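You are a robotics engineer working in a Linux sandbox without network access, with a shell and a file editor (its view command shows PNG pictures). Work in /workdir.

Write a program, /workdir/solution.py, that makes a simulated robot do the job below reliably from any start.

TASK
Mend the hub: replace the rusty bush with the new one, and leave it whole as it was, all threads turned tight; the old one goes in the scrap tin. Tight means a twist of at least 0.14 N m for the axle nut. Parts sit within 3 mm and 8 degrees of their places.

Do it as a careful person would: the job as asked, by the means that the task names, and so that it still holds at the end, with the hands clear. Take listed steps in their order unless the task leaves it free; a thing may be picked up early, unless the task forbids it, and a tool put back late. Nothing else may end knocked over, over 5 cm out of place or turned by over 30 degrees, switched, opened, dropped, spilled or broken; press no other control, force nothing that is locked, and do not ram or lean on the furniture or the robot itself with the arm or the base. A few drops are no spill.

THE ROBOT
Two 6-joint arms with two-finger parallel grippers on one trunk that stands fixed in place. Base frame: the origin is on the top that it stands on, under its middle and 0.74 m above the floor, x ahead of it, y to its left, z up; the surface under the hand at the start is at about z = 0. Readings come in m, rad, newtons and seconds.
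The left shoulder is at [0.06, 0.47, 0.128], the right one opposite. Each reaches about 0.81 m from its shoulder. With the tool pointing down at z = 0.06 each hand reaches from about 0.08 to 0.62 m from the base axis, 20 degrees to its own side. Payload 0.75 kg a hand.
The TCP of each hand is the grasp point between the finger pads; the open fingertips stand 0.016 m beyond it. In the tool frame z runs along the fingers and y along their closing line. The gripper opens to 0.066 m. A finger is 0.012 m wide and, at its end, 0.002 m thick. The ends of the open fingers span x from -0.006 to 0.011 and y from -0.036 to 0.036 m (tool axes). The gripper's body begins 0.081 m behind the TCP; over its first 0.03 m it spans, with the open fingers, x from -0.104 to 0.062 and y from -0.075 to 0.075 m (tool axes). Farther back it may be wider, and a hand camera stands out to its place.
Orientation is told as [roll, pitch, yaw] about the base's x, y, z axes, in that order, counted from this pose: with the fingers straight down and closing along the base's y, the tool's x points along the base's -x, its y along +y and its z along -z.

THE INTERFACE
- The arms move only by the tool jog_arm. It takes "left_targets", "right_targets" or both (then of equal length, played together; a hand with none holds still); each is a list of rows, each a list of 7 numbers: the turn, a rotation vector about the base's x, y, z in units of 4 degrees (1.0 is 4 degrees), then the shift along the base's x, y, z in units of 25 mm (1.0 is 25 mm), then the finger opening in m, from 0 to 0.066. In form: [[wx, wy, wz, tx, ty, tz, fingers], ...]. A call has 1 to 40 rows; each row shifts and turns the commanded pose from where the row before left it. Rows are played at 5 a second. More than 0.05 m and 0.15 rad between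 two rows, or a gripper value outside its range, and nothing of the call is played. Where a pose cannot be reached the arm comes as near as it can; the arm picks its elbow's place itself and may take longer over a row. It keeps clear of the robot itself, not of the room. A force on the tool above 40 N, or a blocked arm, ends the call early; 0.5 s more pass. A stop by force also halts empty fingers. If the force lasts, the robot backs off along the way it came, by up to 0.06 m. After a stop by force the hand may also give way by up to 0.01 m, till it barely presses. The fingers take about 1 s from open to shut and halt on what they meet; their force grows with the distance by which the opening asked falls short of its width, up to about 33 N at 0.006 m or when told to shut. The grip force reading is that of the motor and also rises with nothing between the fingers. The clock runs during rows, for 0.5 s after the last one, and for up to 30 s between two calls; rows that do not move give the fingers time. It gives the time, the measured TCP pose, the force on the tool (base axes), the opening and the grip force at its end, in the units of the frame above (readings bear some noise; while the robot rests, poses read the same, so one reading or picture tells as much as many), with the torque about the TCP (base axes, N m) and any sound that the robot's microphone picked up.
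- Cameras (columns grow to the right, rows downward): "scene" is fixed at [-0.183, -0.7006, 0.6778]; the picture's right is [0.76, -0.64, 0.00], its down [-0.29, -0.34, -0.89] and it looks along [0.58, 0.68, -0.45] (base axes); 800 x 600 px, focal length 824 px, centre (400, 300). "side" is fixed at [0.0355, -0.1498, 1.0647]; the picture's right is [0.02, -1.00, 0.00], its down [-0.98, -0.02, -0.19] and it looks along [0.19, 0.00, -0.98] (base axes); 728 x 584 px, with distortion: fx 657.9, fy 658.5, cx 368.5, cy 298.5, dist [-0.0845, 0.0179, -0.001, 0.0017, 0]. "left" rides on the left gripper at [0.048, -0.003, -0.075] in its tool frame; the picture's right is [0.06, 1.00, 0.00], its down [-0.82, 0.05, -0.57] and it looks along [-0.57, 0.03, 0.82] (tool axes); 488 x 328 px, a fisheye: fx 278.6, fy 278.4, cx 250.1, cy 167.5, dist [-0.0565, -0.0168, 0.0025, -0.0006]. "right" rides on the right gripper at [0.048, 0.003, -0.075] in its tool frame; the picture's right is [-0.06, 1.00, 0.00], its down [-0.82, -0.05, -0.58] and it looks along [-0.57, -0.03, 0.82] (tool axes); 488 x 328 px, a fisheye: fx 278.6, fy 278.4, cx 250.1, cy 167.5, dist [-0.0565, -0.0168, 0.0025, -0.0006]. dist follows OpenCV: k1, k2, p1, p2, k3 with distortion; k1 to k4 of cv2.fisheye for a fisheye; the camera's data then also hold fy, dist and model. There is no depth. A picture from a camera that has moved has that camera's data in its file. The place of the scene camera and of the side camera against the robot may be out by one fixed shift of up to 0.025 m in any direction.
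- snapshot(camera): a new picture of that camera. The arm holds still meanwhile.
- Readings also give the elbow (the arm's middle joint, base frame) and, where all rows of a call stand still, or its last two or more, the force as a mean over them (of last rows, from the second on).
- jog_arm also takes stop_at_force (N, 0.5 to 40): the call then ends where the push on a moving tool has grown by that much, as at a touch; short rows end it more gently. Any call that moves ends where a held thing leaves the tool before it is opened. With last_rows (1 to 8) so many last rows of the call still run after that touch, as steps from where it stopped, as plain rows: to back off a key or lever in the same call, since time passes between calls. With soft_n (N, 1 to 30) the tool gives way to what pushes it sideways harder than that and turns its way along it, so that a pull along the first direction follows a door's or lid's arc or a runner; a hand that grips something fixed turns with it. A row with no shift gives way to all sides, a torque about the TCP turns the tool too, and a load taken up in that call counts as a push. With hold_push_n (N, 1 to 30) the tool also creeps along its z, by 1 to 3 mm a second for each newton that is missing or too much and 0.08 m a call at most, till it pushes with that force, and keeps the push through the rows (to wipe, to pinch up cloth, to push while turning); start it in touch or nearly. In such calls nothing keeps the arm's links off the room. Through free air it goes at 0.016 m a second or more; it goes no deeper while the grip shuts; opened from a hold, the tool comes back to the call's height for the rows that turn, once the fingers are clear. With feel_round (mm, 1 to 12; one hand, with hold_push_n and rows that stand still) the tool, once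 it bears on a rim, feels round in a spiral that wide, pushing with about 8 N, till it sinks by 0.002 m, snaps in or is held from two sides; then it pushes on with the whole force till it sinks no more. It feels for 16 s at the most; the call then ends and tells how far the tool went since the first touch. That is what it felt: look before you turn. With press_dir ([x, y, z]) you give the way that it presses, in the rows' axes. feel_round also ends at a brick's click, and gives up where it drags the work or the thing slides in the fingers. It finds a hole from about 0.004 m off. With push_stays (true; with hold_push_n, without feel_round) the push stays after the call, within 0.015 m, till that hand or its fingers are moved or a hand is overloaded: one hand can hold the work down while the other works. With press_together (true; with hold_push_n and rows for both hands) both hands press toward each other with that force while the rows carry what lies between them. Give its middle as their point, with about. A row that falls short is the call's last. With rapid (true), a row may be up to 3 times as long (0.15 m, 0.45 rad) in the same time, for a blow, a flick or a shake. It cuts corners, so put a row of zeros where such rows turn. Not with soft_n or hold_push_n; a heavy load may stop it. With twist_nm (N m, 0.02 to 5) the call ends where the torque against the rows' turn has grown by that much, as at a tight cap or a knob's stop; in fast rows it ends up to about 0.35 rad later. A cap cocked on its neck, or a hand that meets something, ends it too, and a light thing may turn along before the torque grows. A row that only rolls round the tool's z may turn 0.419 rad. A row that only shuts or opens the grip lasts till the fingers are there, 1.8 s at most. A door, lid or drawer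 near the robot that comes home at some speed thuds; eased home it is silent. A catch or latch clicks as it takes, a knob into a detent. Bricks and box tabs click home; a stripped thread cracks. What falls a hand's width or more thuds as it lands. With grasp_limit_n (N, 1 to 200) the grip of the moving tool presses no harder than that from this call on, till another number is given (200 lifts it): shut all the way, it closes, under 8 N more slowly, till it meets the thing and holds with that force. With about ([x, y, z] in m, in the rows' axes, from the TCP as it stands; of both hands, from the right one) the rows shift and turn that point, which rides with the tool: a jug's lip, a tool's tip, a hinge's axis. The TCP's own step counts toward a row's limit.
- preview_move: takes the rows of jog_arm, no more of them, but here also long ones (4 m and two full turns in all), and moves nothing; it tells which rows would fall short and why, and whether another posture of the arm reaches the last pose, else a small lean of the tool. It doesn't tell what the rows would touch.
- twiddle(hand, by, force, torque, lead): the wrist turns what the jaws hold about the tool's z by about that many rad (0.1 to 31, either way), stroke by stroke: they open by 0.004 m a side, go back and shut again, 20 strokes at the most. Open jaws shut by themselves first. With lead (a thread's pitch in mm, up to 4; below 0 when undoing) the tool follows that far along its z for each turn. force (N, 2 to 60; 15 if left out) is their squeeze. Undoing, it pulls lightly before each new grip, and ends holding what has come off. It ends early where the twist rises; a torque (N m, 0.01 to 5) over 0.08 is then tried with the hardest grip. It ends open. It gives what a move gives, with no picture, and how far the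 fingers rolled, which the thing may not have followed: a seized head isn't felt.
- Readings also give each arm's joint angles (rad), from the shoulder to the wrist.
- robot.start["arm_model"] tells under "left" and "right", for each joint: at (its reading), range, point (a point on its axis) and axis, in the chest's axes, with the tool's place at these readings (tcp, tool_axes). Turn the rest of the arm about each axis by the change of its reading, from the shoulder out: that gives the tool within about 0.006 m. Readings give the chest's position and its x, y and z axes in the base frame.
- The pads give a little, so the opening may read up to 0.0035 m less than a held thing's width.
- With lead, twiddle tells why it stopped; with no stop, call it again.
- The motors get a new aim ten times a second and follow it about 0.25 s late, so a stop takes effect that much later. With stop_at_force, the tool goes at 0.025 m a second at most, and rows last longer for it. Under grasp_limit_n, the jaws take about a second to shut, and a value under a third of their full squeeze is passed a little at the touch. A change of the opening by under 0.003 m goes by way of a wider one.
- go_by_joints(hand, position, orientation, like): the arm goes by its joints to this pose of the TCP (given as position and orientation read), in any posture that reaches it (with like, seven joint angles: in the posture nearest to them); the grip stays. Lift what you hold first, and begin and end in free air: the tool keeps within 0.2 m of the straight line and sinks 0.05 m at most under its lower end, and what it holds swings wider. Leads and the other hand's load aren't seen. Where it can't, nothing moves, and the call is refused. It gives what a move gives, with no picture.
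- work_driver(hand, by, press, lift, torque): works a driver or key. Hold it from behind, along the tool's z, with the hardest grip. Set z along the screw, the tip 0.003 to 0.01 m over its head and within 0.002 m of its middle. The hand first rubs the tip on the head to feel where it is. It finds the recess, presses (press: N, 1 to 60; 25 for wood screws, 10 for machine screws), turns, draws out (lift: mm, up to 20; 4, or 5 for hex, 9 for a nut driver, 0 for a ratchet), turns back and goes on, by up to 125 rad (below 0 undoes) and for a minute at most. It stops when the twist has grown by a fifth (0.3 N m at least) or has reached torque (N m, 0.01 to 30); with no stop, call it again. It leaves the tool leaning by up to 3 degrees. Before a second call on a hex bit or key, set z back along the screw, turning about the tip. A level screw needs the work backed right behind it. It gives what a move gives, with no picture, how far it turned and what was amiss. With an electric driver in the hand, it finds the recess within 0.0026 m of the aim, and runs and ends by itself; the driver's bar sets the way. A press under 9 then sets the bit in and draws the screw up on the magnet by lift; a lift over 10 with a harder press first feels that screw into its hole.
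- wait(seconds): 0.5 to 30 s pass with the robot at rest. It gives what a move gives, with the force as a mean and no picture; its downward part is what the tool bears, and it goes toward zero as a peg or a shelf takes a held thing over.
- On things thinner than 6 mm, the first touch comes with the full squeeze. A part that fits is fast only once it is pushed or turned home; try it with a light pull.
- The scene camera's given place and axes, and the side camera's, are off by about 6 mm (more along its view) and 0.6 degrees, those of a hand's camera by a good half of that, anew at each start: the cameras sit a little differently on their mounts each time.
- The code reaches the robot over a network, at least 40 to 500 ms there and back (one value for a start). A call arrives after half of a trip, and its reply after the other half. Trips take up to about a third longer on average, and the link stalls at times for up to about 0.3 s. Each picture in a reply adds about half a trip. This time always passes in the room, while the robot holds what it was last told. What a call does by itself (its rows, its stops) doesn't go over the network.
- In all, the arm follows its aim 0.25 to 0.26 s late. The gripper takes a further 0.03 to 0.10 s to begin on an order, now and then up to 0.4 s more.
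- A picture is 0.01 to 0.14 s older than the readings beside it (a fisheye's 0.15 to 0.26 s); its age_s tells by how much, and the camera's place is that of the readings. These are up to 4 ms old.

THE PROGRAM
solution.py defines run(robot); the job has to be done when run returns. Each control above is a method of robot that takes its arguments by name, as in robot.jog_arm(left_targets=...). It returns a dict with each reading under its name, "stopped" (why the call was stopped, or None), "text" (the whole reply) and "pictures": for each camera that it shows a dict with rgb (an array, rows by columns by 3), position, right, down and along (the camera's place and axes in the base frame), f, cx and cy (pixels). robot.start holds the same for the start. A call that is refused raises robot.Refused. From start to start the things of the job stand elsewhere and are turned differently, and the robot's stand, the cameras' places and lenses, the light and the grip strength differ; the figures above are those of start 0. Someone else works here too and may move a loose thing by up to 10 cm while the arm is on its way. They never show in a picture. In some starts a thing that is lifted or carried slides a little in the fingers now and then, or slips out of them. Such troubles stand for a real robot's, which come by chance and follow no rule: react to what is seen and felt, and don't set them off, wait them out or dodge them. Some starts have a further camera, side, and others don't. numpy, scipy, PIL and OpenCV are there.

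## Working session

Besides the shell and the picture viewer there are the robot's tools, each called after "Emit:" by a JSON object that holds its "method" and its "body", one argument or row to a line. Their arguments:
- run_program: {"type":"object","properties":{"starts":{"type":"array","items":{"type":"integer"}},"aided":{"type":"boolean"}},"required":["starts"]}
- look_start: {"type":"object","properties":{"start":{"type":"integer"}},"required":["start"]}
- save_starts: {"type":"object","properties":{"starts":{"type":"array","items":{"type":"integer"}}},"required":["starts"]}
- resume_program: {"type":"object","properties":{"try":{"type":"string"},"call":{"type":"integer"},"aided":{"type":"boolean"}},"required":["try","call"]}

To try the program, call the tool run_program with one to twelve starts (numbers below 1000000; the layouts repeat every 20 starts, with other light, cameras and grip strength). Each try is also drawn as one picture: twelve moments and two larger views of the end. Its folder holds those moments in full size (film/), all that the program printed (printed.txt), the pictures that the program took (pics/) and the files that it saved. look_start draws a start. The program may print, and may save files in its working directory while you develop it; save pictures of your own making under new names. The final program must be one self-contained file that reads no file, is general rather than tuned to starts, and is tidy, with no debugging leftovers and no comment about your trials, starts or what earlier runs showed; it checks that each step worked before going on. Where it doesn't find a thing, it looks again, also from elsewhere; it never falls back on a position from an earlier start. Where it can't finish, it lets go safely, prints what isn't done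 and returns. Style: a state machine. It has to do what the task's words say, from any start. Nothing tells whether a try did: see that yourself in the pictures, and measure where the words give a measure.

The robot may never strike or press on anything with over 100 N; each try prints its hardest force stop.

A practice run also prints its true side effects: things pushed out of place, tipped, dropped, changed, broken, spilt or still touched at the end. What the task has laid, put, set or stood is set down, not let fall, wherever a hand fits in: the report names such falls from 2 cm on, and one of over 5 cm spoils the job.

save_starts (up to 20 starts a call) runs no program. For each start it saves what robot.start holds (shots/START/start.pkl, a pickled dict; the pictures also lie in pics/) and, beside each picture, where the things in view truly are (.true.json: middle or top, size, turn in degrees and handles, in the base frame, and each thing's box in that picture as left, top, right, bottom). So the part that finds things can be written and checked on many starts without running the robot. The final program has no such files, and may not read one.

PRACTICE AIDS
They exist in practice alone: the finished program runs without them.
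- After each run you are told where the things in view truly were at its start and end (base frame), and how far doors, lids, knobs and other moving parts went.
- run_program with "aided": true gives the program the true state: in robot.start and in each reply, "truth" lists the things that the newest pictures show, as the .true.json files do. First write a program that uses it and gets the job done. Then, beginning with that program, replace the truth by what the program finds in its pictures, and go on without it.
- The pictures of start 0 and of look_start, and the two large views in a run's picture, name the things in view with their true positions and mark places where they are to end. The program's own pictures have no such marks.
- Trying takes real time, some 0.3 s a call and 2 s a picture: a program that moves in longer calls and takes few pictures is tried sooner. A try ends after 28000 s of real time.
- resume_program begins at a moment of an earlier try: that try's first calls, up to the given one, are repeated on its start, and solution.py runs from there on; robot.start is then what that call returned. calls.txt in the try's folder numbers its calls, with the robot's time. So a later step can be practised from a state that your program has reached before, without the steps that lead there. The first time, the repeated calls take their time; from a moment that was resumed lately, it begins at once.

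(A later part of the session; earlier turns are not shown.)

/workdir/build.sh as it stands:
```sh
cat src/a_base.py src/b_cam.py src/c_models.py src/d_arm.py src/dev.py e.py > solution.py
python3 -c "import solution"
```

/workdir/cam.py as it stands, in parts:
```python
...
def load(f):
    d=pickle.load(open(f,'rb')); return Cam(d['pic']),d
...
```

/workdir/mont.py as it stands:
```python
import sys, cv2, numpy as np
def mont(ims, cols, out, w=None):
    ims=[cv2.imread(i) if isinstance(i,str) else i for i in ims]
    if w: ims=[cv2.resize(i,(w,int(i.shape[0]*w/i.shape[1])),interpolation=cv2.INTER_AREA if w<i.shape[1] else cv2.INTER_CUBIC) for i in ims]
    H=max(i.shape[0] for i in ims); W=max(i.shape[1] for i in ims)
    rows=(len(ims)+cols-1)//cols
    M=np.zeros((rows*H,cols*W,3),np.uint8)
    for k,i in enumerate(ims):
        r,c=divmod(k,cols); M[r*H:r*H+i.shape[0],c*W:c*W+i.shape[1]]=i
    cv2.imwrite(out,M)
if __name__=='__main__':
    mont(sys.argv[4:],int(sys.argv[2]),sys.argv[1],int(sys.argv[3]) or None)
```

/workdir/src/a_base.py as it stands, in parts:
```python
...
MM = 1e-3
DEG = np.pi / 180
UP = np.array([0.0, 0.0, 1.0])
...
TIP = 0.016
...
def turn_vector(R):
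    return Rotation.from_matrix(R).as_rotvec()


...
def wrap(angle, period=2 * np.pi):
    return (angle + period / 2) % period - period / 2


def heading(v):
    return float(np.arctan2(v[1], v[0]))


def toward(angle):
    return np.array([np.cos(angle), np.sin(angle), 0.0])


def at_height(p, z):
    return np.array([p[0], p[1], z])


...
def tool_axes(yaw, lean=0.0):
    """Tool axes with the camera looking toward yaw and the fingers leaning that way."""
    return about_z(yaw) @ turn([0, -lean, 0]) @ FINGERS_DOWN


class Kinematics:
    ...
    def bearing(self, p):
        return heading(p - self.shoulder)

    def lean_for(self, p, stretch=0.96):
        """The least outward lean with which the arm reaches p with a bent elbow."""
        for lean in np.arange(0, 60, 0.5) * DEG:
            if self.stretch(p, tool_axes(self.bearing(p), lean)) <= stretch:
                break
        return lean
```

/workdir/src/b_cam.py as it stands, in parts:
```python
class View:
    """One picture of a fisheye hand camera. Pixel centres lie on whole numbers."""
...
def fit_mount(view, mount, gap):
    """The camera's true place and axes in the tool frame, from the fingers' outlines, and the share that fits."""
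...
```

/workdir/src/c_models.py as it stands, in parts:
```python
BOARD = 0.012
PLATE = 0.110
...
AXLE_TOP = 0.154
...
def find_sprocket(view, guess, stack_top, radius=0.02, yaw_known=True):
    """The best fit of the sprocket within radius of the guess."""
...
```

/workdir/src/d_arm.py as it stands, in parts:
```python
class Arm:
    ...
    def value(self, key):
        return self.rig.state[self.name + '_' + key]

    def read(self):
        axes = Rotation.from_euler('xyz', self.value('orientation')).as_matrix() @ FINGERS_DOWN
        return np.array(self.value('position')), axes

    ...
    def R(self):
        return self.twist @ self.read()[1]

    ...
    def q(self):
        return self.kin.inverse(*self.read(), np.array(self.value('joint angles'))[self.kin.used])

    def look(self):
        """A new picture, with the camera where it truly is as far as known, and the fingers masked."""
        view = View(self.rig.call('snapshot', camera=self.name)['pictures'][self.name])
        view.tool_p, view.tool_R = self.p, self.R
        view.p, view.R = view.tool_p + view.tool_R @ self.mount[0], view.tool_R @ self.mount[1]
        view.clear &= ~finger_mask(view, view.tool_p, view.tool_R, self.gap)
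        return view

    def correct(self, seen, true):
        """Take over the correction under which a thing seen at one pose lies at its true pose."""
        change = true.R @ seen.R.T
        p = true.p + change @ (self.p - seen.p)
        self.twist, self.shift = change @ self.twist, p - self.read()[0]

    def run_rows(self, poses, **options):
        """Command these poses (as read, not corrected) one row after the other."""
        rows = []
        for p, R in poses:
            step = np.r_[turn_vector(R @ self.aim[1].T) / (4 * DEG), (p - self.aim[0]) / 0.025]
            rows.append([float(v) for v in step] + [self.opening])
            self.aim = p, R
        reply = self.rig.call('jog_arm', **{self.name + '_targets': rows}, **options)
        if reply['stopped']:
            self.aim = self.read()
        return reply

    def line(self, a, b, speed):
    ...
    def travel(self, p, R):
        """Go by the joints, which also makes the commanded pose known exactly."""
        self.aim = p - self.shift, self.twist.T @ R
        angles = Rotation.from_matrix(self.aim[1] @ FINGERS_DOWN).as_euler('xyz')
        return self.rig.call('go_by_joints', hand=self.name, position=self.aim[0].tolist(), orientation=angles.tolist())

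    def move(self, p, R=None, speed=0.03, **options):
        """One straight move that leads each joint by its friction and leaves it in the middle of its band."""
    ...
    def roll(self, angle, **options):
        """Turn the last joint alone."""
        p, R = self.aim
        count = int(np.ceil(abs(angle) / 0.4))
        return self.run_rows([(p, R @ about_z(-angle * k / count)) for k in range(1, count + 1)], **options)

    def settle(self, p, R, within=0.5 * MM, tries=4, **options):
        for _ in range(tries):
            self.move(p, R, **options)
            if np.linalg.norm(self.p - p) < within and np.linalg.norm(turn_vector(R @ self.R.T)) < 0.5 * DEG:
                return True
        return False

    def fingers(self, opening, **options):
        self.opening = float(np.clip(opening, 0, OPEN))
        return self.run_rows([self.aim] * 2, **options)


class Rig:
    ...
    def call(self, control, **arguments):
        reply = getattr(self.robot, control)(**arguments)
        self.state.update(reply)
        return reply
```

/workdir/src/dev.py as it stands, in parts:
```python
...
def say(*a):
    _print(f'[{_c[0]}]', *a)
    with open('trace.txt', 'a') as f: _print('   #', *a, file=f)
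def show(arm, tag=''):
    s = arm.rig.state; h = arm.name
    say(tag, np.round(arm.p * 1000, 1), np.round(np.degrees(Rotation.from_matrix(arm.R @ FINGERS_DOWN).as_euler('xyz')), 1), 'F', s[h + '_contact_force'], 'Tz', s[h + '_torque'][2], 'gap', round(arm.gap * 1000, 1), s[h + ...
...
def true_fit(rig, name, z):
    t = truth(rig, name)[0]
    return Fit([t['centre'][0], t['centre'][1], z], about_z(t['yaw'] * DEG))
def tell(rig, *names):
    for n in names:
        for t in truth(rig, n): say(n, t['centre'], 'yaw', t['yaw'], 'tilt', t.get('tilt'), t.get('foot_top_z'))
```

Emit:
{"method": "run_program", "body": {
  "starts": [13],
  "aided": true
}}

```text
start 13: the program ran to its end; ended at 190 s after 85 calls; force stops 0; side effects: none; picture: runs/009_start13/film.png
truly, at the start (base frame, m): rear wheel hub middle [0.321, 0.059, 0.083], turned -94.0 degrees; bush middle [0.256, 0.188, 0.024], turned 72.0 degrees; gold sprocket middle [0.321, 0.059, 0.105], turned -94.0 degrees; axle spacer middle [0.321, 0.059, 0.132], turned -94.0 degrees; axle nut middle [0.321, 0.059, 0.144], turned -94.0 degrees; tin top [0.349, 0.226, 0.016], turned 104.0 degrees; scrap tin middle [0.349, 0.226, 0.027], turned 104.0 degrees; grey job board middle [0.345, 0.027, 0.01], turned -89.0 degrees; orange t-shirt middle [0.458, 0.447, 0.044], its own corners (two of the hem, then the upper outer ends) [[0.552, 0.455, 0.003], [0.448, 0.429, 0.002], [0.539, 0.576, 0.012], [0.527, 0.388, 0.001]], the middle of its top edge [0.348, 0.479, 0.005], 12% lying open; rear hub leaflet middle [0.609, 0.025, 0.133], turned -90.0 degrees
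truly, at the end (base frame, m): rear wheel hub middle [0.321, 0.06, 0.083], turned -94.0 degrees; bush middle [0.255, 0.189, 0.024], turned 72.0 degrees; gold sprocket middle [0.321, 0.06, 0.105], turned -94.0 degrees; axle spacer middle [0.321, 0.06, 0.132], turned -94.0 degrees; axle nut middle [0.321, 0.059, 0.152], turned 110.0 degrees; tin top [0.349, 0.226, 0.016], turned 104.0 degrees; grey job board middle [0.345, 0.027, 0.01], turned -89.0 degrees; scrap tin middle [0.349, 0.226, 0.027], turned 104.0 degrees; brake pad carton middle [0.285, -0.48, 0.011], turned -90.0 degrees; spark plug carton middle [0.215, -0.48, 0.012], turned -90.0 degrees; rear hub leaflet middle [0.609, 0.025, 0.133], turned -90.0 degrees; fork seal carton middle [0.368, -0.48, 0.01], turned -90.0 degrees; green flat box left back ear middle [0.264, -0.59, 0.002], turned to 0.0 degrees (shut 90.0, open 0.0); green flat box left lid wing middle [0.368, -0.6, 0.002], turned to 0.0 degrees (shut 90.0, open 0.0); green flat box left side middle [0.158, -0.589, 0.002], turned to 0.0 degrees (shut 90.0, open 0.0); green flat box back wall middle [0.264, -0.71, 0.002], turned to -0.0 degrees (shut 90.0, open 0.0)
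truly, parts that move: green flat box left back ear turns from 90 (shut) to 0 (open) degrees: 0 at the start, 0 to 0 on the way, 0 at the end; green flat box left lid wing turns from 90 (shut) to 0 (open) degrees: 0 at the start, 0 to 0 on the way, 0 at the end; green flat box left side turns from 90 (shut) to 0 (open) degrees: 0 at the start, 0 to 0 on the way, 0 at the end; green flat box back wall turns from 90 (shut) to 0 (open) degrees: -0 at the start, -0 to -0 on the way, -0 at the end
169.9] F [-2.9, 3.9, 0.1] Tz 0.02 gap 18.3 23.5 
[50] turned [321.2  59.4 165.8] [ -0.4   0.5 109.9] F [0.3, -1.4, 0.4] Tz 0.0 gap 18.3 24.0 
[50] joint 2.915
[51] axle nut [0.321, 0.059, 0.152] yaw 110.0 tilt 2 [0.146, 0.158]
[53] back [321.1  59.6 165. ] [  0.1   0.7 170.6] F [1.5, -3.9, 2.1] Tz 0.01 gap 33.9 0.1 
[54] shut [320.6  58.9 165.1] [  0.2   0.8 170.2] F [3.1, -4.2, 0.2] Tz -0.01 gap 18.0 23.8 
[55] turned [321.2  59.1 165.9] [ -0.5   0.6 109.8] F [-3.3, 5.5, 0.4] Tz -0.01 gap 18.0 23.8 
[55] joint 2.915
[56] axle nut [0.321, 0.06, 0.153] yaw 50.0 tilt 1 [0.147, 0.158]
[58] back [321.1  58.8 165.6] [  0.3   0.7 170.6] F [0.4, -1.8, 0.1] Tz 0.0 gap 33.7 0.0 
[59] shut [321.   58.8 165.5] [  0.3   0.7 170. ] F [2.8, -5.2, 0.9] Tz 0.02 gap 18.1 23.8 
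[60] turned [321.4  58.8 165.9] [ -0.5   0.6 109.8] F [1.0, -3.1, 1.5] Tz 0.02 gap 18.1 24.3 
[60] joint 2.915
[61] axle nut [0.321, 0.06, 0.152] yaw -10.0 tilt 1 [0.147, 0.158]
[63] back [321.2  59.3 165.5] [  0.2   0.7 170.6] F [-2.8, 4.6, -2.6] Tz 0.0 gap 34.3 0.0 
[64] shut [320.7  58.7 165.7] [  0.3   0.8 170.3] F [1.8, -4.3, 1.0] Tz 0.05 gap 18.1 24.0 
[65] turned [321.3  58.8 165.9] [ -0.4   0.8 110. ] F [3.0, -5.5, 2.3] Tz -0.01 gap 18.1 23.7 
[65] joint 2.916
[66] axle nut [0.321, 0.059, 0.152] yaw -70.0 tilt 1 [0.146, 0.158]
[68] back [320.9  59.5 165.6] [  0.4   0.6 170.4] F [-3.4, 5.7, -2.4] Tz -0.01 gap 34.1 0.0 
[69] shut [320.5  59.2 165.7] [  0.5   0.6 170.3] F [2.1, -4.4, 1.1] Tz 0.01 gap 18.2 23.5 
[70] turned [321.3  59.2 165.9] [ -0.4   0.8 109.9] F [3.8, -4.7, 2.5] Tz -0.01 gap 18.2 23.6 
[70] joint 2.916
[71] axle nut [0.321, 0.059, 0.152] yaw -129.0 tilt 1 [0.146, 0.158]
[73] back [321.2  59.4 166.1] [  0.5   0.7 170.6] F [-2.4, 3.3, -2.2] Tz -0.01 gap 34.0 0.1 
[74] shut [321.4  59.1 166.1] [  0.5   0.8 170.1] F [4.8, -7.3, 3.4] Tz 0.02 gap 17.9 23.4 
[75] turned [321.5  59.1 166.4] [ -0.5   0.9 109.8] F [0.7, -1.8, 1.4] Tz 0.01 gap 17.9 23.9 
[75] joint 2.913
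[76] axle nut [0.321, 0.059, 0.152] yaw 170.0 tilt 1 [0.146, 0.158]
[78] back [321.   59.4 166.7] [  0.4   0.7 170.5] F [-4.0, 6.2, -3.6] Tz -0.01 gap 34.4 0.0 
[80] shut [321.4  58.8 163.3] [  0.2   0.6 170.4] F [2.5, -4.6, -0.1] Tz 0.01 gap 17.8 24.4 
[81] turned [321.1  58.6 163.8] [ -0.5   0.6 109.9] F [4.9, -10.2, 3.0] Tz 0.0 gap 17.8 23.6 
[81] joint 2.918
[82] axle nut [0.321, 0.059, 0.152] yaw 110.0 tilt 1 [0.147, 0.158]
[84] back [320.8  59.5 164.1] [  0.2   0.6 170.7] F [-1.6, 1.7, -2.1] Tz -0.03 gap 34.1 0.0
```

```bash
cd /workdir; grep -E "fit|nut|shut|turned" runs/009_start13/printed.txt | head -40 | cut -c1-150; cd runs/009_start13; python3 ../../mont.py ../../v/a.png 3 600 snap002.png snap003.png snap006.png snap009.png snap012.png snap016.png
```

```text
[3] fit [-3.1627 -8.7089  1.1217] [-1.5994 -1.3917 -1.5039] 0.92 184
[5] fit [ 0.4281 -1.2928 -0.1981] [ 0.0355 -0.0821 -0.0119] 0.92 152
[8] fit [ 0.1336  0.4571 -0.7024] [-0.1053  0.0318  0.0661] 0.91 136
[11] shut [321.4  58.1 156.9] [   0.2    0.  -154.2] F [-0.1, 0.2, -1.6] Tz 0.0 gap 18.0 23.9 
[12] turned [321.6  58.7 157.7] [ -0.2   0.1 108.6] F [3.1, -6.0, 0.2] Tz -0.01 gap 18.0 24.3 
[13] axle nut [0.321, 0.059, 0.145] yaw 169.0 tilt 0 [0.14, 0.151]
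[16] shut [320.3  58.8 158. ] [  0.1   0.1 169.1] F [-0.4, 0.8, 0.5] Tz 0.0 gap 18.0 24.1 
[17] turned [321.4  59.7 158.8] [ -0.1   0.1 108.8] F [1.2, -1.7, 0.2] Tz 0.01 gap 18.0 23.8 
[18] axle nut [0.321, 0.059, 0.146] yaw 109.0 tilt 0 [0.141, 0.152]
[22] shut [320.6  58.6 160.4] [  0.1   0.3 169.3] F [1.8, -3.7, 0.3] Tz 0.01 gap 18.0 24.3 
[23] turned [321.3  59.3 161.2] [ -0.2   0.3 109.1] F [4.5, -8.2, 3.4] Tz -0.01 gap 18.0 24.0 
[24] axle nut [0.321, 0.059, 0.147] yaw 49.0 tilt 0 [0.142, 0.153]
[28] shut [320.7  58.6 161.6] [  0.1   0.4 169.7] F [1.8, -2.3, 0.0] Tz 0.02 gap 18.1 24.1 
[29] turned [321.2  59.2 162.5] [ -0.3   0.3 109.2] F [2.9, -4.6, 4.2] Tz -0.06 gap 18.0 24.1 
[30] axle nut [0.321, 0.059, 0.148] yaw -11.0 tilt 0 [0.143, 0.154]
[33] shut [321.   58.6 162.2] [  0.1   0.5 169.7] F [2.5, -3.6, 1.2] Tz 0.02 gap 18.0 24.3 
[34] turned [321.4  59.2 163.2] [ -0.4   0.3 109.2] F [3.3, -4.1, 5.0] Tz -0.03 gap 18.0 23.7 
[35] axle nut [0.321, 0.059, 0.15] yaw -71.0 tilt 0 [0.144, 0.155]
[38] shut [321.   58.6 161.7] [  0.1   0.6 169.8] F [3.3, -5.5, 0.6] Tz 0.02 gap 18.0 24.1 
[39] turned [321.1  59.  163.1] [ -0.5   0.4 109.2] F [6.4, -11.4, 6.7] Tz 0.03 gap 18.0 24.2 
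[40] axle nut [0.321, 0.059, 0.151] yaw -131.0 tilt 0 [0.145, 0.156]
[43] shut [320.7  58.7 162.9] [  0.3   0.6 169.9] F [0.5, -0.7, -0.8] Tz -0.01 gap 18.0 24.3 
[44] turned [321.4  58.9 163.7] [ -0.5   0.4 109.2] F [5.2, -10.8, 7.1] Tz 0.02 gap 18.0 24.4 
[45] axle nut [0.321, 0.059, 0.152] yaw 169.0 tilt 0 [0.146, 0.157]
[49] shut [320.4  58.8 165.2] [  0.2   0.6 169.9] F [-2.9, 3.9, 0.1] Tz 0.02 gap 18.3 23.5 
[50] turned [321.2  59.4 165.8] [ -0.4   0.5 109.9] F [0.3, -1.4, 0.4] Tz 0.0 gap 18.3 24.0 
[51] axle nut [0.321, 0.059, 0.152] yaw 110.0 tilt 2 [0.146, 0.158]
[54] shut [320.6  58.9 165.1] [  0.2   0.8 170.2] F [3.1, -4.2, 0.2] Tz -0.01 gap 18.0 23.8 
[55] turned [321.2  59.1 165.9] [ -0.5   0.6 109.8] F [-3.3, 5.5, 0.4] Tz -0.01 gap 18.0 23.8 
[56] axle nut [0.321, 0.06, 0.153] yaw 50.0 tilt 1 [0.147, 0.158]
[59] shut [321.   58.8 165.5] [  0.3   0.7 170. ] F [2.8, -5.2, 0.9] Tz 0.02 gap 18.1 23.8 
[60] turned [321.4  58.8 165.9] [ -0.5   0.6 109.8] F [1.0, -3.1, 1.5] Tz 0.02 gap 18.1 24.3 
[61] axle nut [0.321, 0.06, 0.152] yaw -10.0 tilt 1 [0.147, 0.158]
[64] shut [320.7  58.7 165.7] [  0.3   0.8 170.3] F [1.8, -4.3, 1.0] Tz 0.05 gap 18.1 24.0 
[65] turned [321.3  58.8 165.9] [ -0.4   0.8 110. ] F [3.0, -5.5, 2.3] Tz -0.01 gap 18.1 23.7 
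[66] axle nut [0.321, 0.059, 0.152] yaw -70.0 tilt 1 [0.146, 0.158]
[69] shut [320.5  59.2 165.7] [  0.5   0.6 170.3] F [2.1, -4.4, 1.1] Tz 0.01 gap 18.2 23.5 
[70] turned [321.3  59.2 165.9] [ -0.4   0.8 109.9] F [3.8, -4.7, 2.5] Tz -0.01 gap 18.2 23.6 
[71] axle nut [0.321, 0.059, 0.152] yaw -129.0 tilt 1 [0.146, 0.158]
[74] shut [321.4  59.1 166.1] [  0.5   0.8 170.1] F [4.8, -7.3, 3.4] Tz 0.02 gap 17.9 23.4 
```

View /workdir/v/a.png

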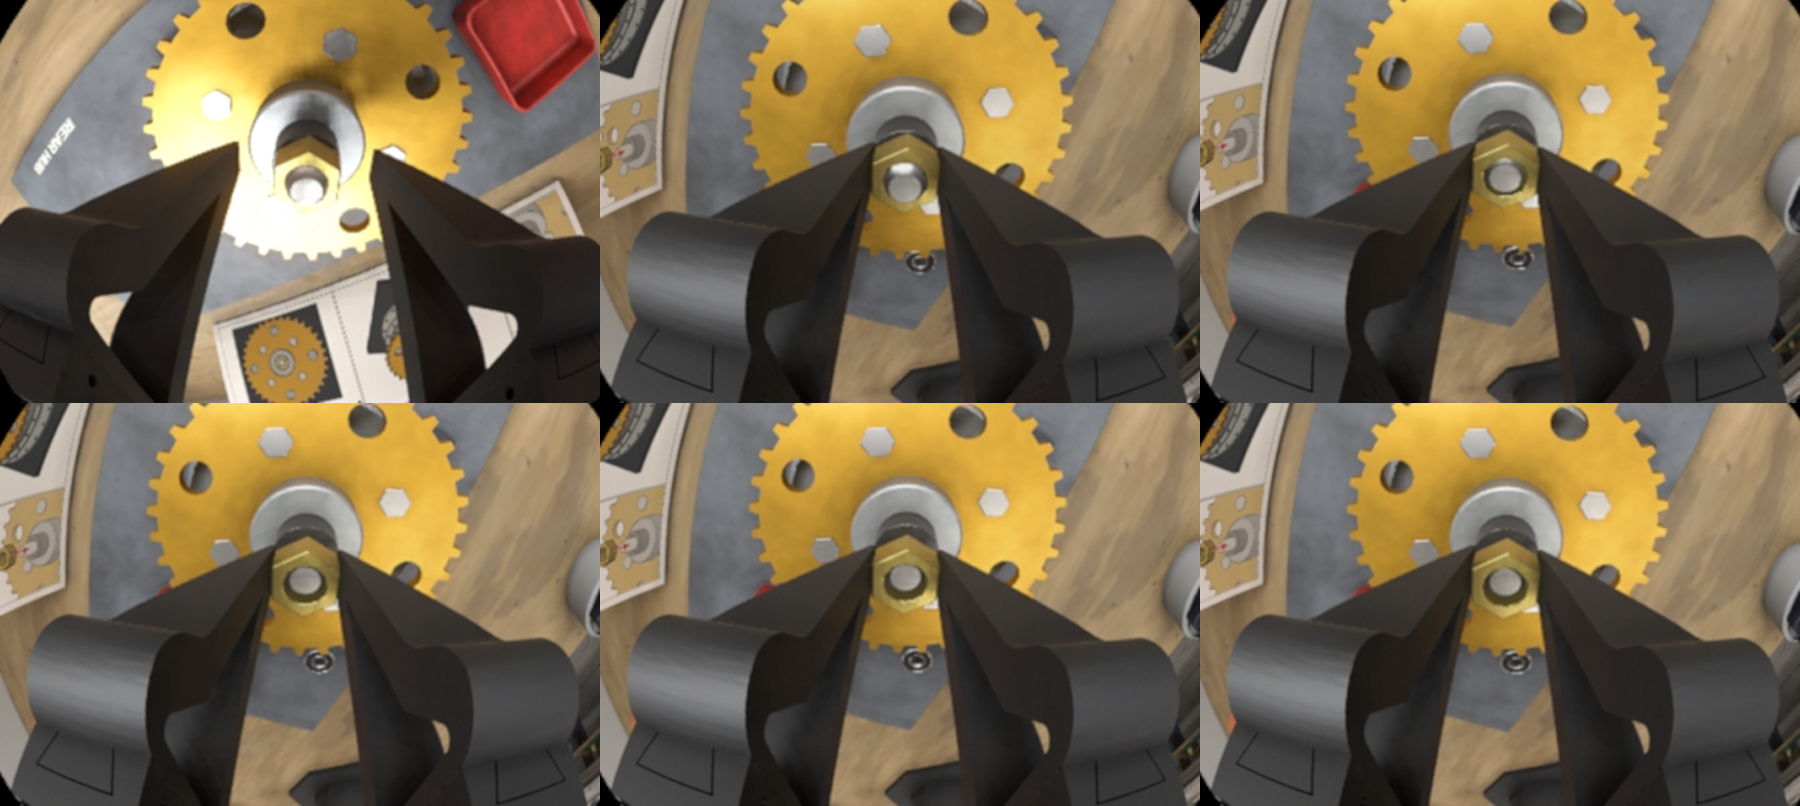

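```bash
cd /workdir; ls shots/13/pics; python3 mont.py v/a.png 2 900 shots/13/pics/000_scene.png shots/13/pics/000_left.png; python3 - <<'E'
import json,glob,numpy as np
for s in range(20):
    T={}
    for f in glob.glob(f'shots/{s}/pics/*.true.json'):
        d=json.load(open(f))
        for t in (d if isinstance(d,list) else d.get('things',[])): T[t['name']]=t
    print(s,[(n[:5],T[n]['centre'],T[n].get('yaw'),T[n].get('tilt')) for n in ('rear wheel hub','bush','scrap tin','grey job board') if n in T])
E
```

```text
000_left.json
000_left.png
000_left.true.json
000_right.json
000_right.png
000_right.true.json
000_scene.json
000_scene.png
000_scene.true.json
000_side.json
000_side.png
000_side.true.json
0 [('rear ', [0.348, 0.057, 0.083], -115.0, 0), ('bush', [0.216, 0.268, 0.024], 24.0, 0), ('scrap', [0.178, 0.095, 0.024], 112.0, 9), ('grey ', [0.33, 0.045, 0.01], -90.0, 0)]
1 [('rear ', [0.335, 0.011, 0.083], -115.0, 0), ('bush', [0.306, 0.147, 0.024], -128.0, 0), ('scrap', [0.268, 0.287, 0.027], 1.0, 0), ('grey ', [0.337, 0.047, 0.01], -93.0, 0)]
2 [('rear ', [0.316, -0.032, 0.083], -115.0, 0), ('bush', [0.221, 0.218, 0.024], 121.0, 0), ('scrap', [0.322, 0.268, 0.027], 47.0, 0), ('grey ', [0.33, 0.045, 0.01], -90.0, 0)]
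3 [('rear ', [0.325, -0.045, 0.083], -46.0, 0), ('bush', [0.236, 0.108, 0.024], -148.0, 0), ('scrap', [0.365, 0.191, 0.027], -135.0, 0), ('grey ', [0.33, 0.045, 0.01], -90.0, 0)]
4 [('rear ', [0.354, 0.014, 0.083], -99.0, 0), ('bush', [0.172, 0.112, 0.012], -66.0, 0), ('scrap', [0.32, 0.168, 0.027], -7.0, 0), ('grey ', [0.33, 0.045, 0.01], -90.0, 0)]
5 [('rear ', [0.341, -0.02, 0.083], -75.0, 0), ('bush', [0.211, -0.053, 0.024], -110.0, 0), ('scrap', [0.368, 0.2, 0.027], -88.0, 0), ('grey ', [0.343, 0.014, 0.01], -88.0, 0)]
6 [('rear ', [0.3, 0.013, 0.083], -82.0, 0), ('bush', [0.285, 0.267, 0.024], -51.0, 0), ('scrap', [0.175, 0.196, 0.023], -7.0, 8), ('grey ', [0.338, 0.031, 0.01], -89.0, 0)]
7 [('rear ', [0.356, 0.051, 0.083], -110.0, 0), ('bush', [0.171, 0.182, 0.013], 91.0, 90), ('scrap', [0.358, 0.241, 0.027], -109.0, 0), ('grey ', [0.34, 0.1, 0.01], -90.0, 0)]
8 [('rear ', [0.355, -0.09, 0.083], -122.0, 0), ('bush', [0.174, 0.105, 0.012], -157.0, 0), ('scrap', [0.381, 0.196, 0.027], -91.0, 0), ('grey ', [0.347, 0.012, 0.01], -91.0, 0)]
9 [('rear ', [0.316, -0.028, 0.083], -112.0, 0), ('bush', [0.215, 0.121, 0.024], -57.0, 0), ('scrap', [0.372, 0.189, 0.027], -93.0, 0), ('grey ', [0.332, 0.006, 0.01], -93.0, 0)]
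10 [('rear ', [0.371, 0.008, 0.083], -86.0, 0), ('bush', [0.161, 0.229, 0.012], 23.0, 0), ('scrap', [0.187, 0.069, 0.023], -90.0, 12), ('grey ', [0.34, 0.081, 0.01], -90.0, 0)]
11 [('rear ', [0.337, 0.005, 0.083], -94.0, 0), ('bush', [0.214, 0.14, 0.024], -87.0, 0), ('scrap', [0.287, 0.269, 0.027], 1.0, 0), ('grey ', [0.328, 0.026, 0.01], -91.0, 0)]
12 [('rear ', [0.36, 0.05, 0.083], -96.0, 0), ('bush', [0.243, -0.029, 0.024], 34.0, 0), ('scrap', [0.372, 0.198, 0.027], -92.0, 0), ('grey ', [0.334, 0.014, 0.01], -92.0, 0)]
13 [('rear ', [0.321, 0.059, 0.083], -94.0, 0), ('bush', [0.256, 0.188, 0.024], 72.0, 0), ('scrap', [0.349, 0.226, 0.027], 104.0, 0), ('grey ', [0.345, 0.027, 0.01], -89.0, 0)]
14 [('rear ', [0.316, -0.073, 0.083], -99.0, 0), ('bush', [0.254, 0.079, 0.024], -39.0, 0), ('scrap', [0.37, 0.212, 0.027], -91.0, 0), ('grey ', [0.337, 0.028, 0.01], -91.0, 0)]
15 [('rear ', [0.336, 0.05, 0.083], -112.0, 0), ('bush', [0.23, 0.174, 0.024], -9.0, 0), ('scrap', [0.351, 0.231, 0.027], 175.0, 0), ('grey ', [0.334, 0.079, 0.01], -91.0, 0)]
16 [('rear ', [0.356, -0.073, 0.083], -69.0, 0), ('bush', [0.163, 0.257, 0.013], -80.0, 90), ('scrap', [0.315, 0.235, 0.027], 62.0, 0), ('grey ', [0.33, 0.045, 0.01], -90.0, 0)]
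17 [('rear ', [0.311, -0.017, 0.083], -82.0, 0), ('bush', [0.359, 0.249, 0.024], -12.0, 0), ('scrap', [0.164, 0.254, 0.022], -99.0, 8), ('grey ', [0.333, 0.077, 0.01], -91.0, 0)]
18 [('rear ', [0.322, -0.076, 0.083], -116.0, 0), ('bush', [0.209, 0.244, 0.024], 88.0, 0), ('scrap', [0.396, 0.113, 0.027], 3.0, 0), ('grey ', [0.33, 0.045, 0.01], -90.0, 0)]
19 [('rear ', [0.377, 0.004, 0.083], -87.0, 0), ('bush', [0.211, 0.062, 0.024], 149.0, 0), ('scrap', [0.362, 0.212, 0.027], -169.0, 0), ('grey ', [0.331, 0.054, 0.01], -91.0, 0)]
```

View /workdir/v/a.png

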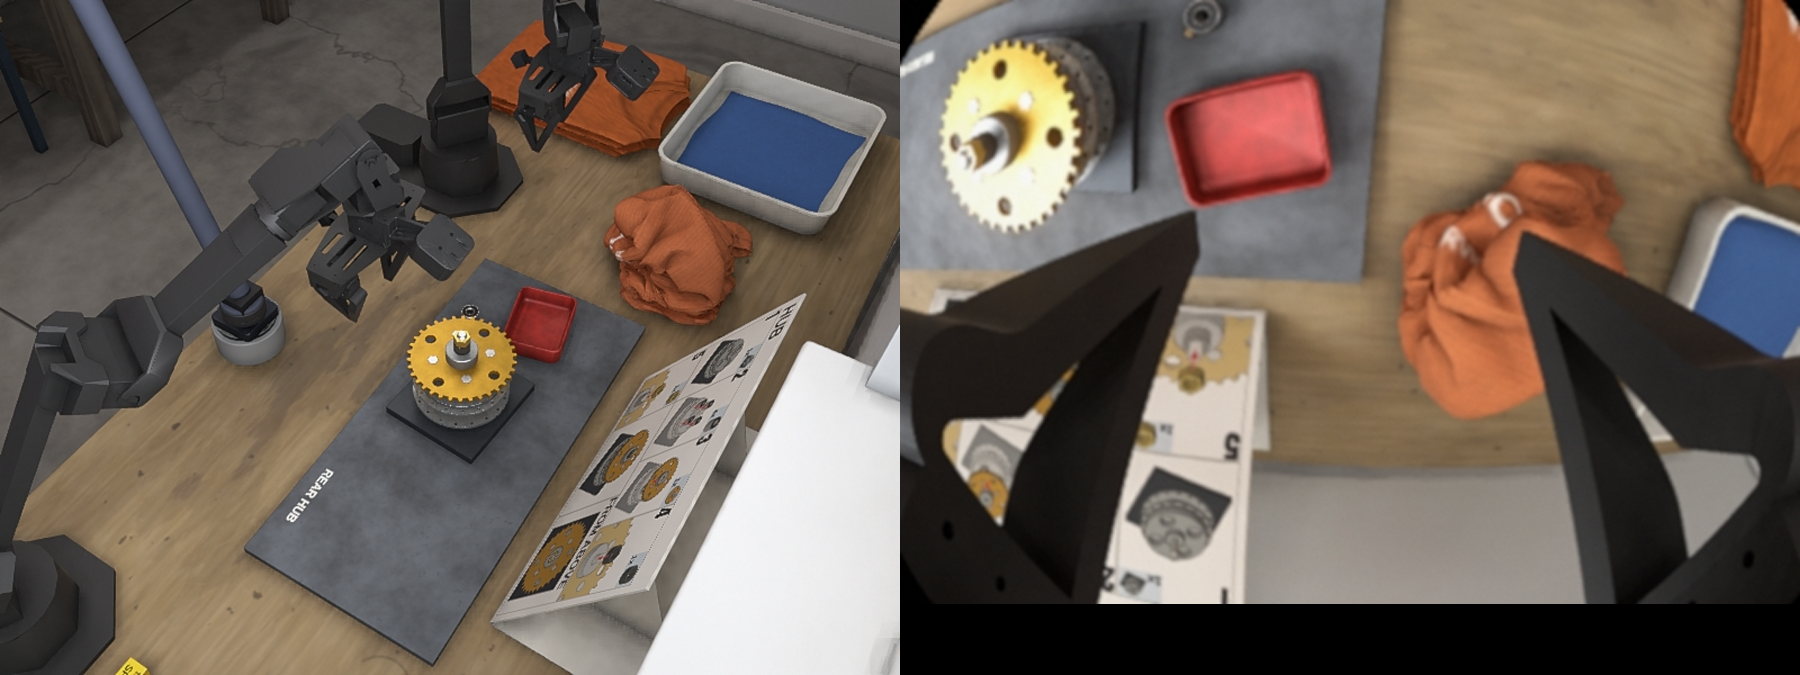

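```bash
cd /workdir; python3 - <<'E'
s=open('src/d_arm.py').read()
s=s.replace("""        if reply['stopped']:
            self.aim = self.read()
        return reply
""","""        if reply['stopped'] or 'out of reach' in reply['text']:
            self.aim = self.read()
        return reply
""")
open('src/d_arm.py','w').write(s)
E
cat > e.py <<'E'


def run(robot):
    rig = Rig(robot); L, Rr = rig.left, rig.right
    for a in (L, Rr):
        v = View(rig.state['pictures'][a.name]); a.mount, share = fit_mount(v, a.told_mount, a.gap)
    try: say(open('/workdir/build.sh').read()[:20])
    except Exception as e: say(e)
    hub = true_fit(rig, 'gold sprocket', PLATE)
    Rr.travel(np.array([0.28, -0.40, 0.28]), tool_axes(0.3))
    az = L.kin.bearing(hub.p)
    L.travel(at_height(hub.p - 0.03 * toward(az), 0.22), tool_axes(az))
    def relook(A, r=0.02, top=AXLE_TOP - PLATE):
        v = A.look(); f = find_sprocket(v, hub, top, r)
        say('fit', (f.p - hub.p) * 1000, turn_vector(f.R @ hub.R.T) / DEG, round(f.share, 2), f.count)
        if f.share > 0.6: A.correct(f, hub)
    relook(L)
    L.opening = 0.04
    yaw = az + wrap(hub.yaw - az, np.pi / 3)
    L.move(at_height(hub.p, 0.18), tool_axes(yaw)); relook(L, 0.006)
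    L.settle(at_height(hub.p, 0.158), tool_axes(yaw), 1 * MM); relook(L, 0.006)
    L.settle(at_height(hub.p, 0.158), tool_axes(yaw), 1 * MM); show(L)
    def joint(): return L.value('joint angles')[6]
    L.roll(-2 * np.pi / 3)
    z = 0.158
    for k in range(8):
        L.fingers(0)
        room = 2.9 - joint() if k == 0 else 5 * np.pi / 3 if k < 7 else 2.2
        L.roll(room); z += room / 2 / np.pi * 0.00125
        if k == 7: break
        L.fingers(0.034)
        L.roll(-5 * np.pi / 3)
        if np.linalg.norm(L.p - at_height(hub.p, z)) > 1.5 * MM:
            L.move(at_height(hub.p, z), tool_axes(heading(-L.R[:, 0])))
    held = L.p[2] - 0.1465
    L.move(L.p + UP * 0.025, speed=0.005); show(L, 'lifted'); L.look(); tell(rig, 'axle nut')
    def put(A, xy, held, name):
        b = A.kin.bearing(np.r_[xy, 0])
        A.move(np.r_[xy, A.p[2]], tool_axes(b))
        A.move(np.r_[xy, BOARD + held + 0.012], tool_axes(b)); A.look(); tell(rig, name)
        for k in range(6):
            A.move(np.r_[xy, BOARD + held + 0.009 - 0.003 * k], tool_axes(b)); show(A, 'down')
        A.look(); tell(rig, name)
        A.fingers(0.04); A.move(A.p + UP * 0.03); A.look(); tell(rig, name)
        A.move(at_height(A.p, 0.2))
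    put(L, (0.26, 0.27), held, 'axle nut')
    L.move(at_height(hub.p, 0.18), tool_axes(az)); relook(L, 0.006)
    L.settle(at_height(hub.p, 0.145), tool_axes(az), 1 * MM); relook(L, 0.006)
    L.settle(at_height(hub.p, 0.145), tool_axes(az), 1 * MM); show(L)
    L.fingers(0); show(L, 'spacer'); L.look()
    held = L.p[2] - 0.125
    L.move(L.p + UP * 0.045, speed=0.005); show(L, 'lifted'); L.look(); tell(rig, 'axle spacer')
    put(L, (0.235, 0.31), held, 'axle spacer')
    L.move(np.array([0.25, 0.25, 0.22]), tool_axes(az))
    bz = Rr.kin.bearing(hub.p); lean = Rr.kin.lean_for(at_height(hub.p, 0.19), 0.95); say('lean', lean / DEG)
    RR = tool_axes(bz, lean)
    Rr.travel(at_height(hub.p - 0.03 * toward(bz), 0.2), RR); relook(Rr)
    Rr.move(at_height(hub.p, 0.16), RR); relook(Rr, 0.006)
    p = at_height(hub.p, 0.1135) - RR[:, 2] * TIP
    Rr.settle(p, RR, 1 * MM); relook(Rr, 0.006); Rr.settle(p, RR, 1 * MM); show(Rr)
    Rr.fingers(0); show(Rr, 'boss'); Rr.look()
    for k in range(7):
        Rr.move(p + UP * 0.012 * (k + 1), RR, speed=0.005); show(Rr, 'lift'); Rr.look(); tell(rig, 'gold sprocket', 'rear wheel hub')
    rig.call('snapshot', camera='scene')
    Rr.move(np.array([0.30, -0.2, 0.2]), RR); Rr.look(); tell(rig, 'gold sprocket')
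    for p, yaw in (((-0.03, 0.22), az), ((0, 0.18), az), ((0, 0.15), az + 0.5), ((-0.1, 0.14), az), ((-0.1, 0.1), az)):
        L.move(at_height(hub.p + toward(az) * p[0], max(p[1], 0.18 if p[0] > -0.05 else 0)), tool_axes(yaw)); L.look()
    say(rig.state['truth'])
    L.move(at_height(L.p, 0.22)); L.move(np.array([0.36, 0.1, 0.25]), tool_axes(-0.3, 0.5)); L.look()
    rig.call('snapshot', camera='scene'); rig.call('snapshot', camera='side')
E
./build.sh
```

```text
(no output)
```

Emit:
{"method": "run_program", "body": {
  "starts": [13],
  "aided": true
}}

```text
start 13: the program ran to its end; ended at 259 s after 132 calls; force stops 0; side effects: rh sprocket is still touched; picture: runs/010_start13/film.png
truly, at the start (base frame, m): rear wheel hub middle [0.321, 0.059, 0.083], turned -94.0 degrees; bush middle [0.256, 0.188, 0.024], turned 72.0 degrees; gold sprocket middle [0.321, 0.059, 0.105], turned -94.0 degrees; axle spacer middle [0.321, 0.059, 0.132], turned -94.0 degrees; axle nut middle [0.321, 0.059, 0.144], turned -94.0 degrees; tin top [0.349, 0.226, 0.016], turned 104.0 degrees; scrap tin middle [0.349, 0.226, 0.027], turned 104.0 degrees; grey job board middle [0.345, 0.027, 0.01], turned -89.0 degrees; orange t-shirt middle [0.458, 0.447, 0.044], its own corners (two of the hem, then the upper outer ends) [[0.552, 0.455, 0.003], [0.448, 0.429, 0.002], [0.539, 0.576, 0.012], [0.527, 0.388, 0.001]], the middle of its top edge [0.348, 0.479, 0.005], 12% lying open; rear hub leaflet middle [0.609, 0.025, 0.133], turned -90.0 degrees
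truly, at the end (base frame, m): rear wheel hub middle [0.321, 0.059, 0.083], turned -94.0 degrees; bush middle [0.345, 0.031, 0.09], turned -94.0 degrees; bush middle [0.349, 0.083, 0.09], turned -94.0 degrees; bush middle [0.256, 0.188, 0.024], turned 72.0 degrees; bush middle [0.293, 0.035, 0.09], turned -94.0 degrees; gold sprocket middle [0.304, -0.196, 0.187], turned -94.0 degrees; axle spacer middle [0.235, 0.306, 0.019], turned -78.0 degrees; axle nut middle [0.259, 0.268, 0.018], turned -45.0 degrees; rusty bush middle [0.296, 0.087, 0.09], turned -94.0 degrees; tin top [0.349, 0.226, 0.016], turned 104.0 degrees; grey job board middle [0.345, 0.027, 0.01], turned -89.0 degrees; scrap tin middle [0.349, 0.226, 0.027], turned 104.0 degrees; rear hub leaflet middle [0.609, 0.025, 0.133], turned -90.0 degrees; brake pad carton middle [0.285, -0.48, 0.011], turned -90.0 degrees; fork seal carton middle [0.368, -0.48, 0.01], turned -90.0 degrees; spark plug carton middle [0.215, -0.48, 0.012], turned -90.0 degrees
truly, parts that move: green flat box left back ear turns from 90 (shut) to 0 (open) degrees: 0 at the start, 0 to 0 on the way, 0 at the end; green flat box left lid wing turns from 90 (shut) to 0 (open) degrees: 0 at the start, 0 to 0 on the way, 0 at the end; green flat box left side turns from 90 (shut) to 0 (open) degrees: 0 at the start, 0 to 0 on the way, 0 at the end; green flat box back wall turns from 90 (shut) to 0 (open) degrees: -0 at the start, -0 to -0 on the way, -0 at the end
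23.5 
[114] gold sprocket [0.319, 0.059, 0.188] yaw -93.0 tilt 0 [0.167, 0.209]
[114] rear wheel hub [0.321, 0.059, 0.083] yaw -94.0 tilt 0 [0.012, 0.154]
[117] gold sprocket [0.304, -0.195, 0.189] yaw -94.0 tilt 3 [0.163, 0.214]
[127] [{'name': 'rear wheel hub', 'centre': [0.321, 0.059, 0.083], 'size': [0.15, 0.14, 0.142], 'yaw': -94.0, 'tilt': 0, 'foot_top_z': [0.012, 0.154]}, {'name': 'bush', 'centre': [0.345, 0.031, 0.09], 'size': [0.026, 0.026, 0.024], 'yaw': -94.0, 'tilt': 0, 'foot_top_z': [0.078, 0.102]}, {'name': 'bush', 'centre': [0.349, 0.083, 0.09], 'size': [0.026, 0.026, 0.024], 'yaw': -94.0, 'tilt': 0, 'foot_top_z': [0.078, 0.102]}, {'name': 'bush', 'centre': [0.256, 0.188, 0.024], 'size': [0.026, 0.026, 0.024], 'yaw': 72.0, 'tilt': 0, 'foot_top_z': [0.012, 0.036]}, {'name': 'bush', 'centre': [0.293, 0.035, 0.09], 'size': [0.026, 0.026, 0.024], 'yaw': -94.0, 'tilt': 0, 'foot_top_z': [0.078, 0.102]}, {'name': 'gold sprocket', 'centre': [0.304, -0.195, 0.188], 'size': [0.138, 0.138, 0.041], 'yaw': -94.0, 'tilt': 3, 'foot_top_z': [0.162, 0.213]}, {'name': 'axle spacer', 'centre': [0.235, 0.306, 0.019], 'size': [0.022, 0.022, 0.014], 'yaw': -78.0, 'tilt': 0, 'foot_top_z': [0.012, 0.026]}, {'name': 'axle nut', 'centre': [0.259, 0.268, 0.018], 'size': [0.022, 0.019, 0.011], 'yaw': -45.0, 'tilt': 0, 'foot_top_z': [0.012, 0.023]}, {'name': 'rusty bush', 'centre': [0.296, 0.087, 0.09], 'size': [0.026, 0.026, 0.024], 'yaw': -94.0, 'tilt': 0, 'foot_top_z': [0.078, 0.102]}, {'name': 'tin', 'top': [0.349, 0.226, 0.016], 'size': [0.104, 0.079], 'yaw': 104.0}, {'name': 'scrap tin', 'centre': [0.349, 0.226, 0.027], 'size': [0.11, 0.085, 0.03], 'yaw': 104.0, 'tilt': 0, 'foot_top_z': [0.012, 0.042]}, {'name': 'grey job board', 'centre': [0.345, 0.027, 0.01], 'size': [0.58, 0.27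, 0.02], 'yaw': -89.0, 'tilt': 0, 'foot_top_z': [0.0, 0.02]}, {'name': 'spark plug carton', 'centre': [0.215, -0.48, 0.012], 'size': [0.088, 0.025, 0.023], 'yaw': -90.0, 'tilt': 0, 'foot_top_z': [0.0, 0.023]}, {'name': 'rear hub leaflet', 'centre': [0.609, 0.025, 0.133], 'size': [0.42, 0.193, 0.265], 'yaw': -90.0, 'tilt': 0, 'foot_top_z': [0.0, 0.265]}, {'name': 'orange t-shirt', 'centre': [0.458, 0.447, 0.044], 'corners': [[0.374, 0.548, 0.002], [0.395, 0.372, 0.061], [0.548, 0.376, 0.003], [0.523, 0.595, 0.007]], 'top_z': 0.144, 'own_corners': [[0.552, 0.455, 0.003], [0.448, 0.429, 0.002], [0.539, 0.576, 0.012], [0.527, 0.388, 0.001]], 'lies_open': 0.12, 'neck': [0.348, 0.479, 0.005]}]
```

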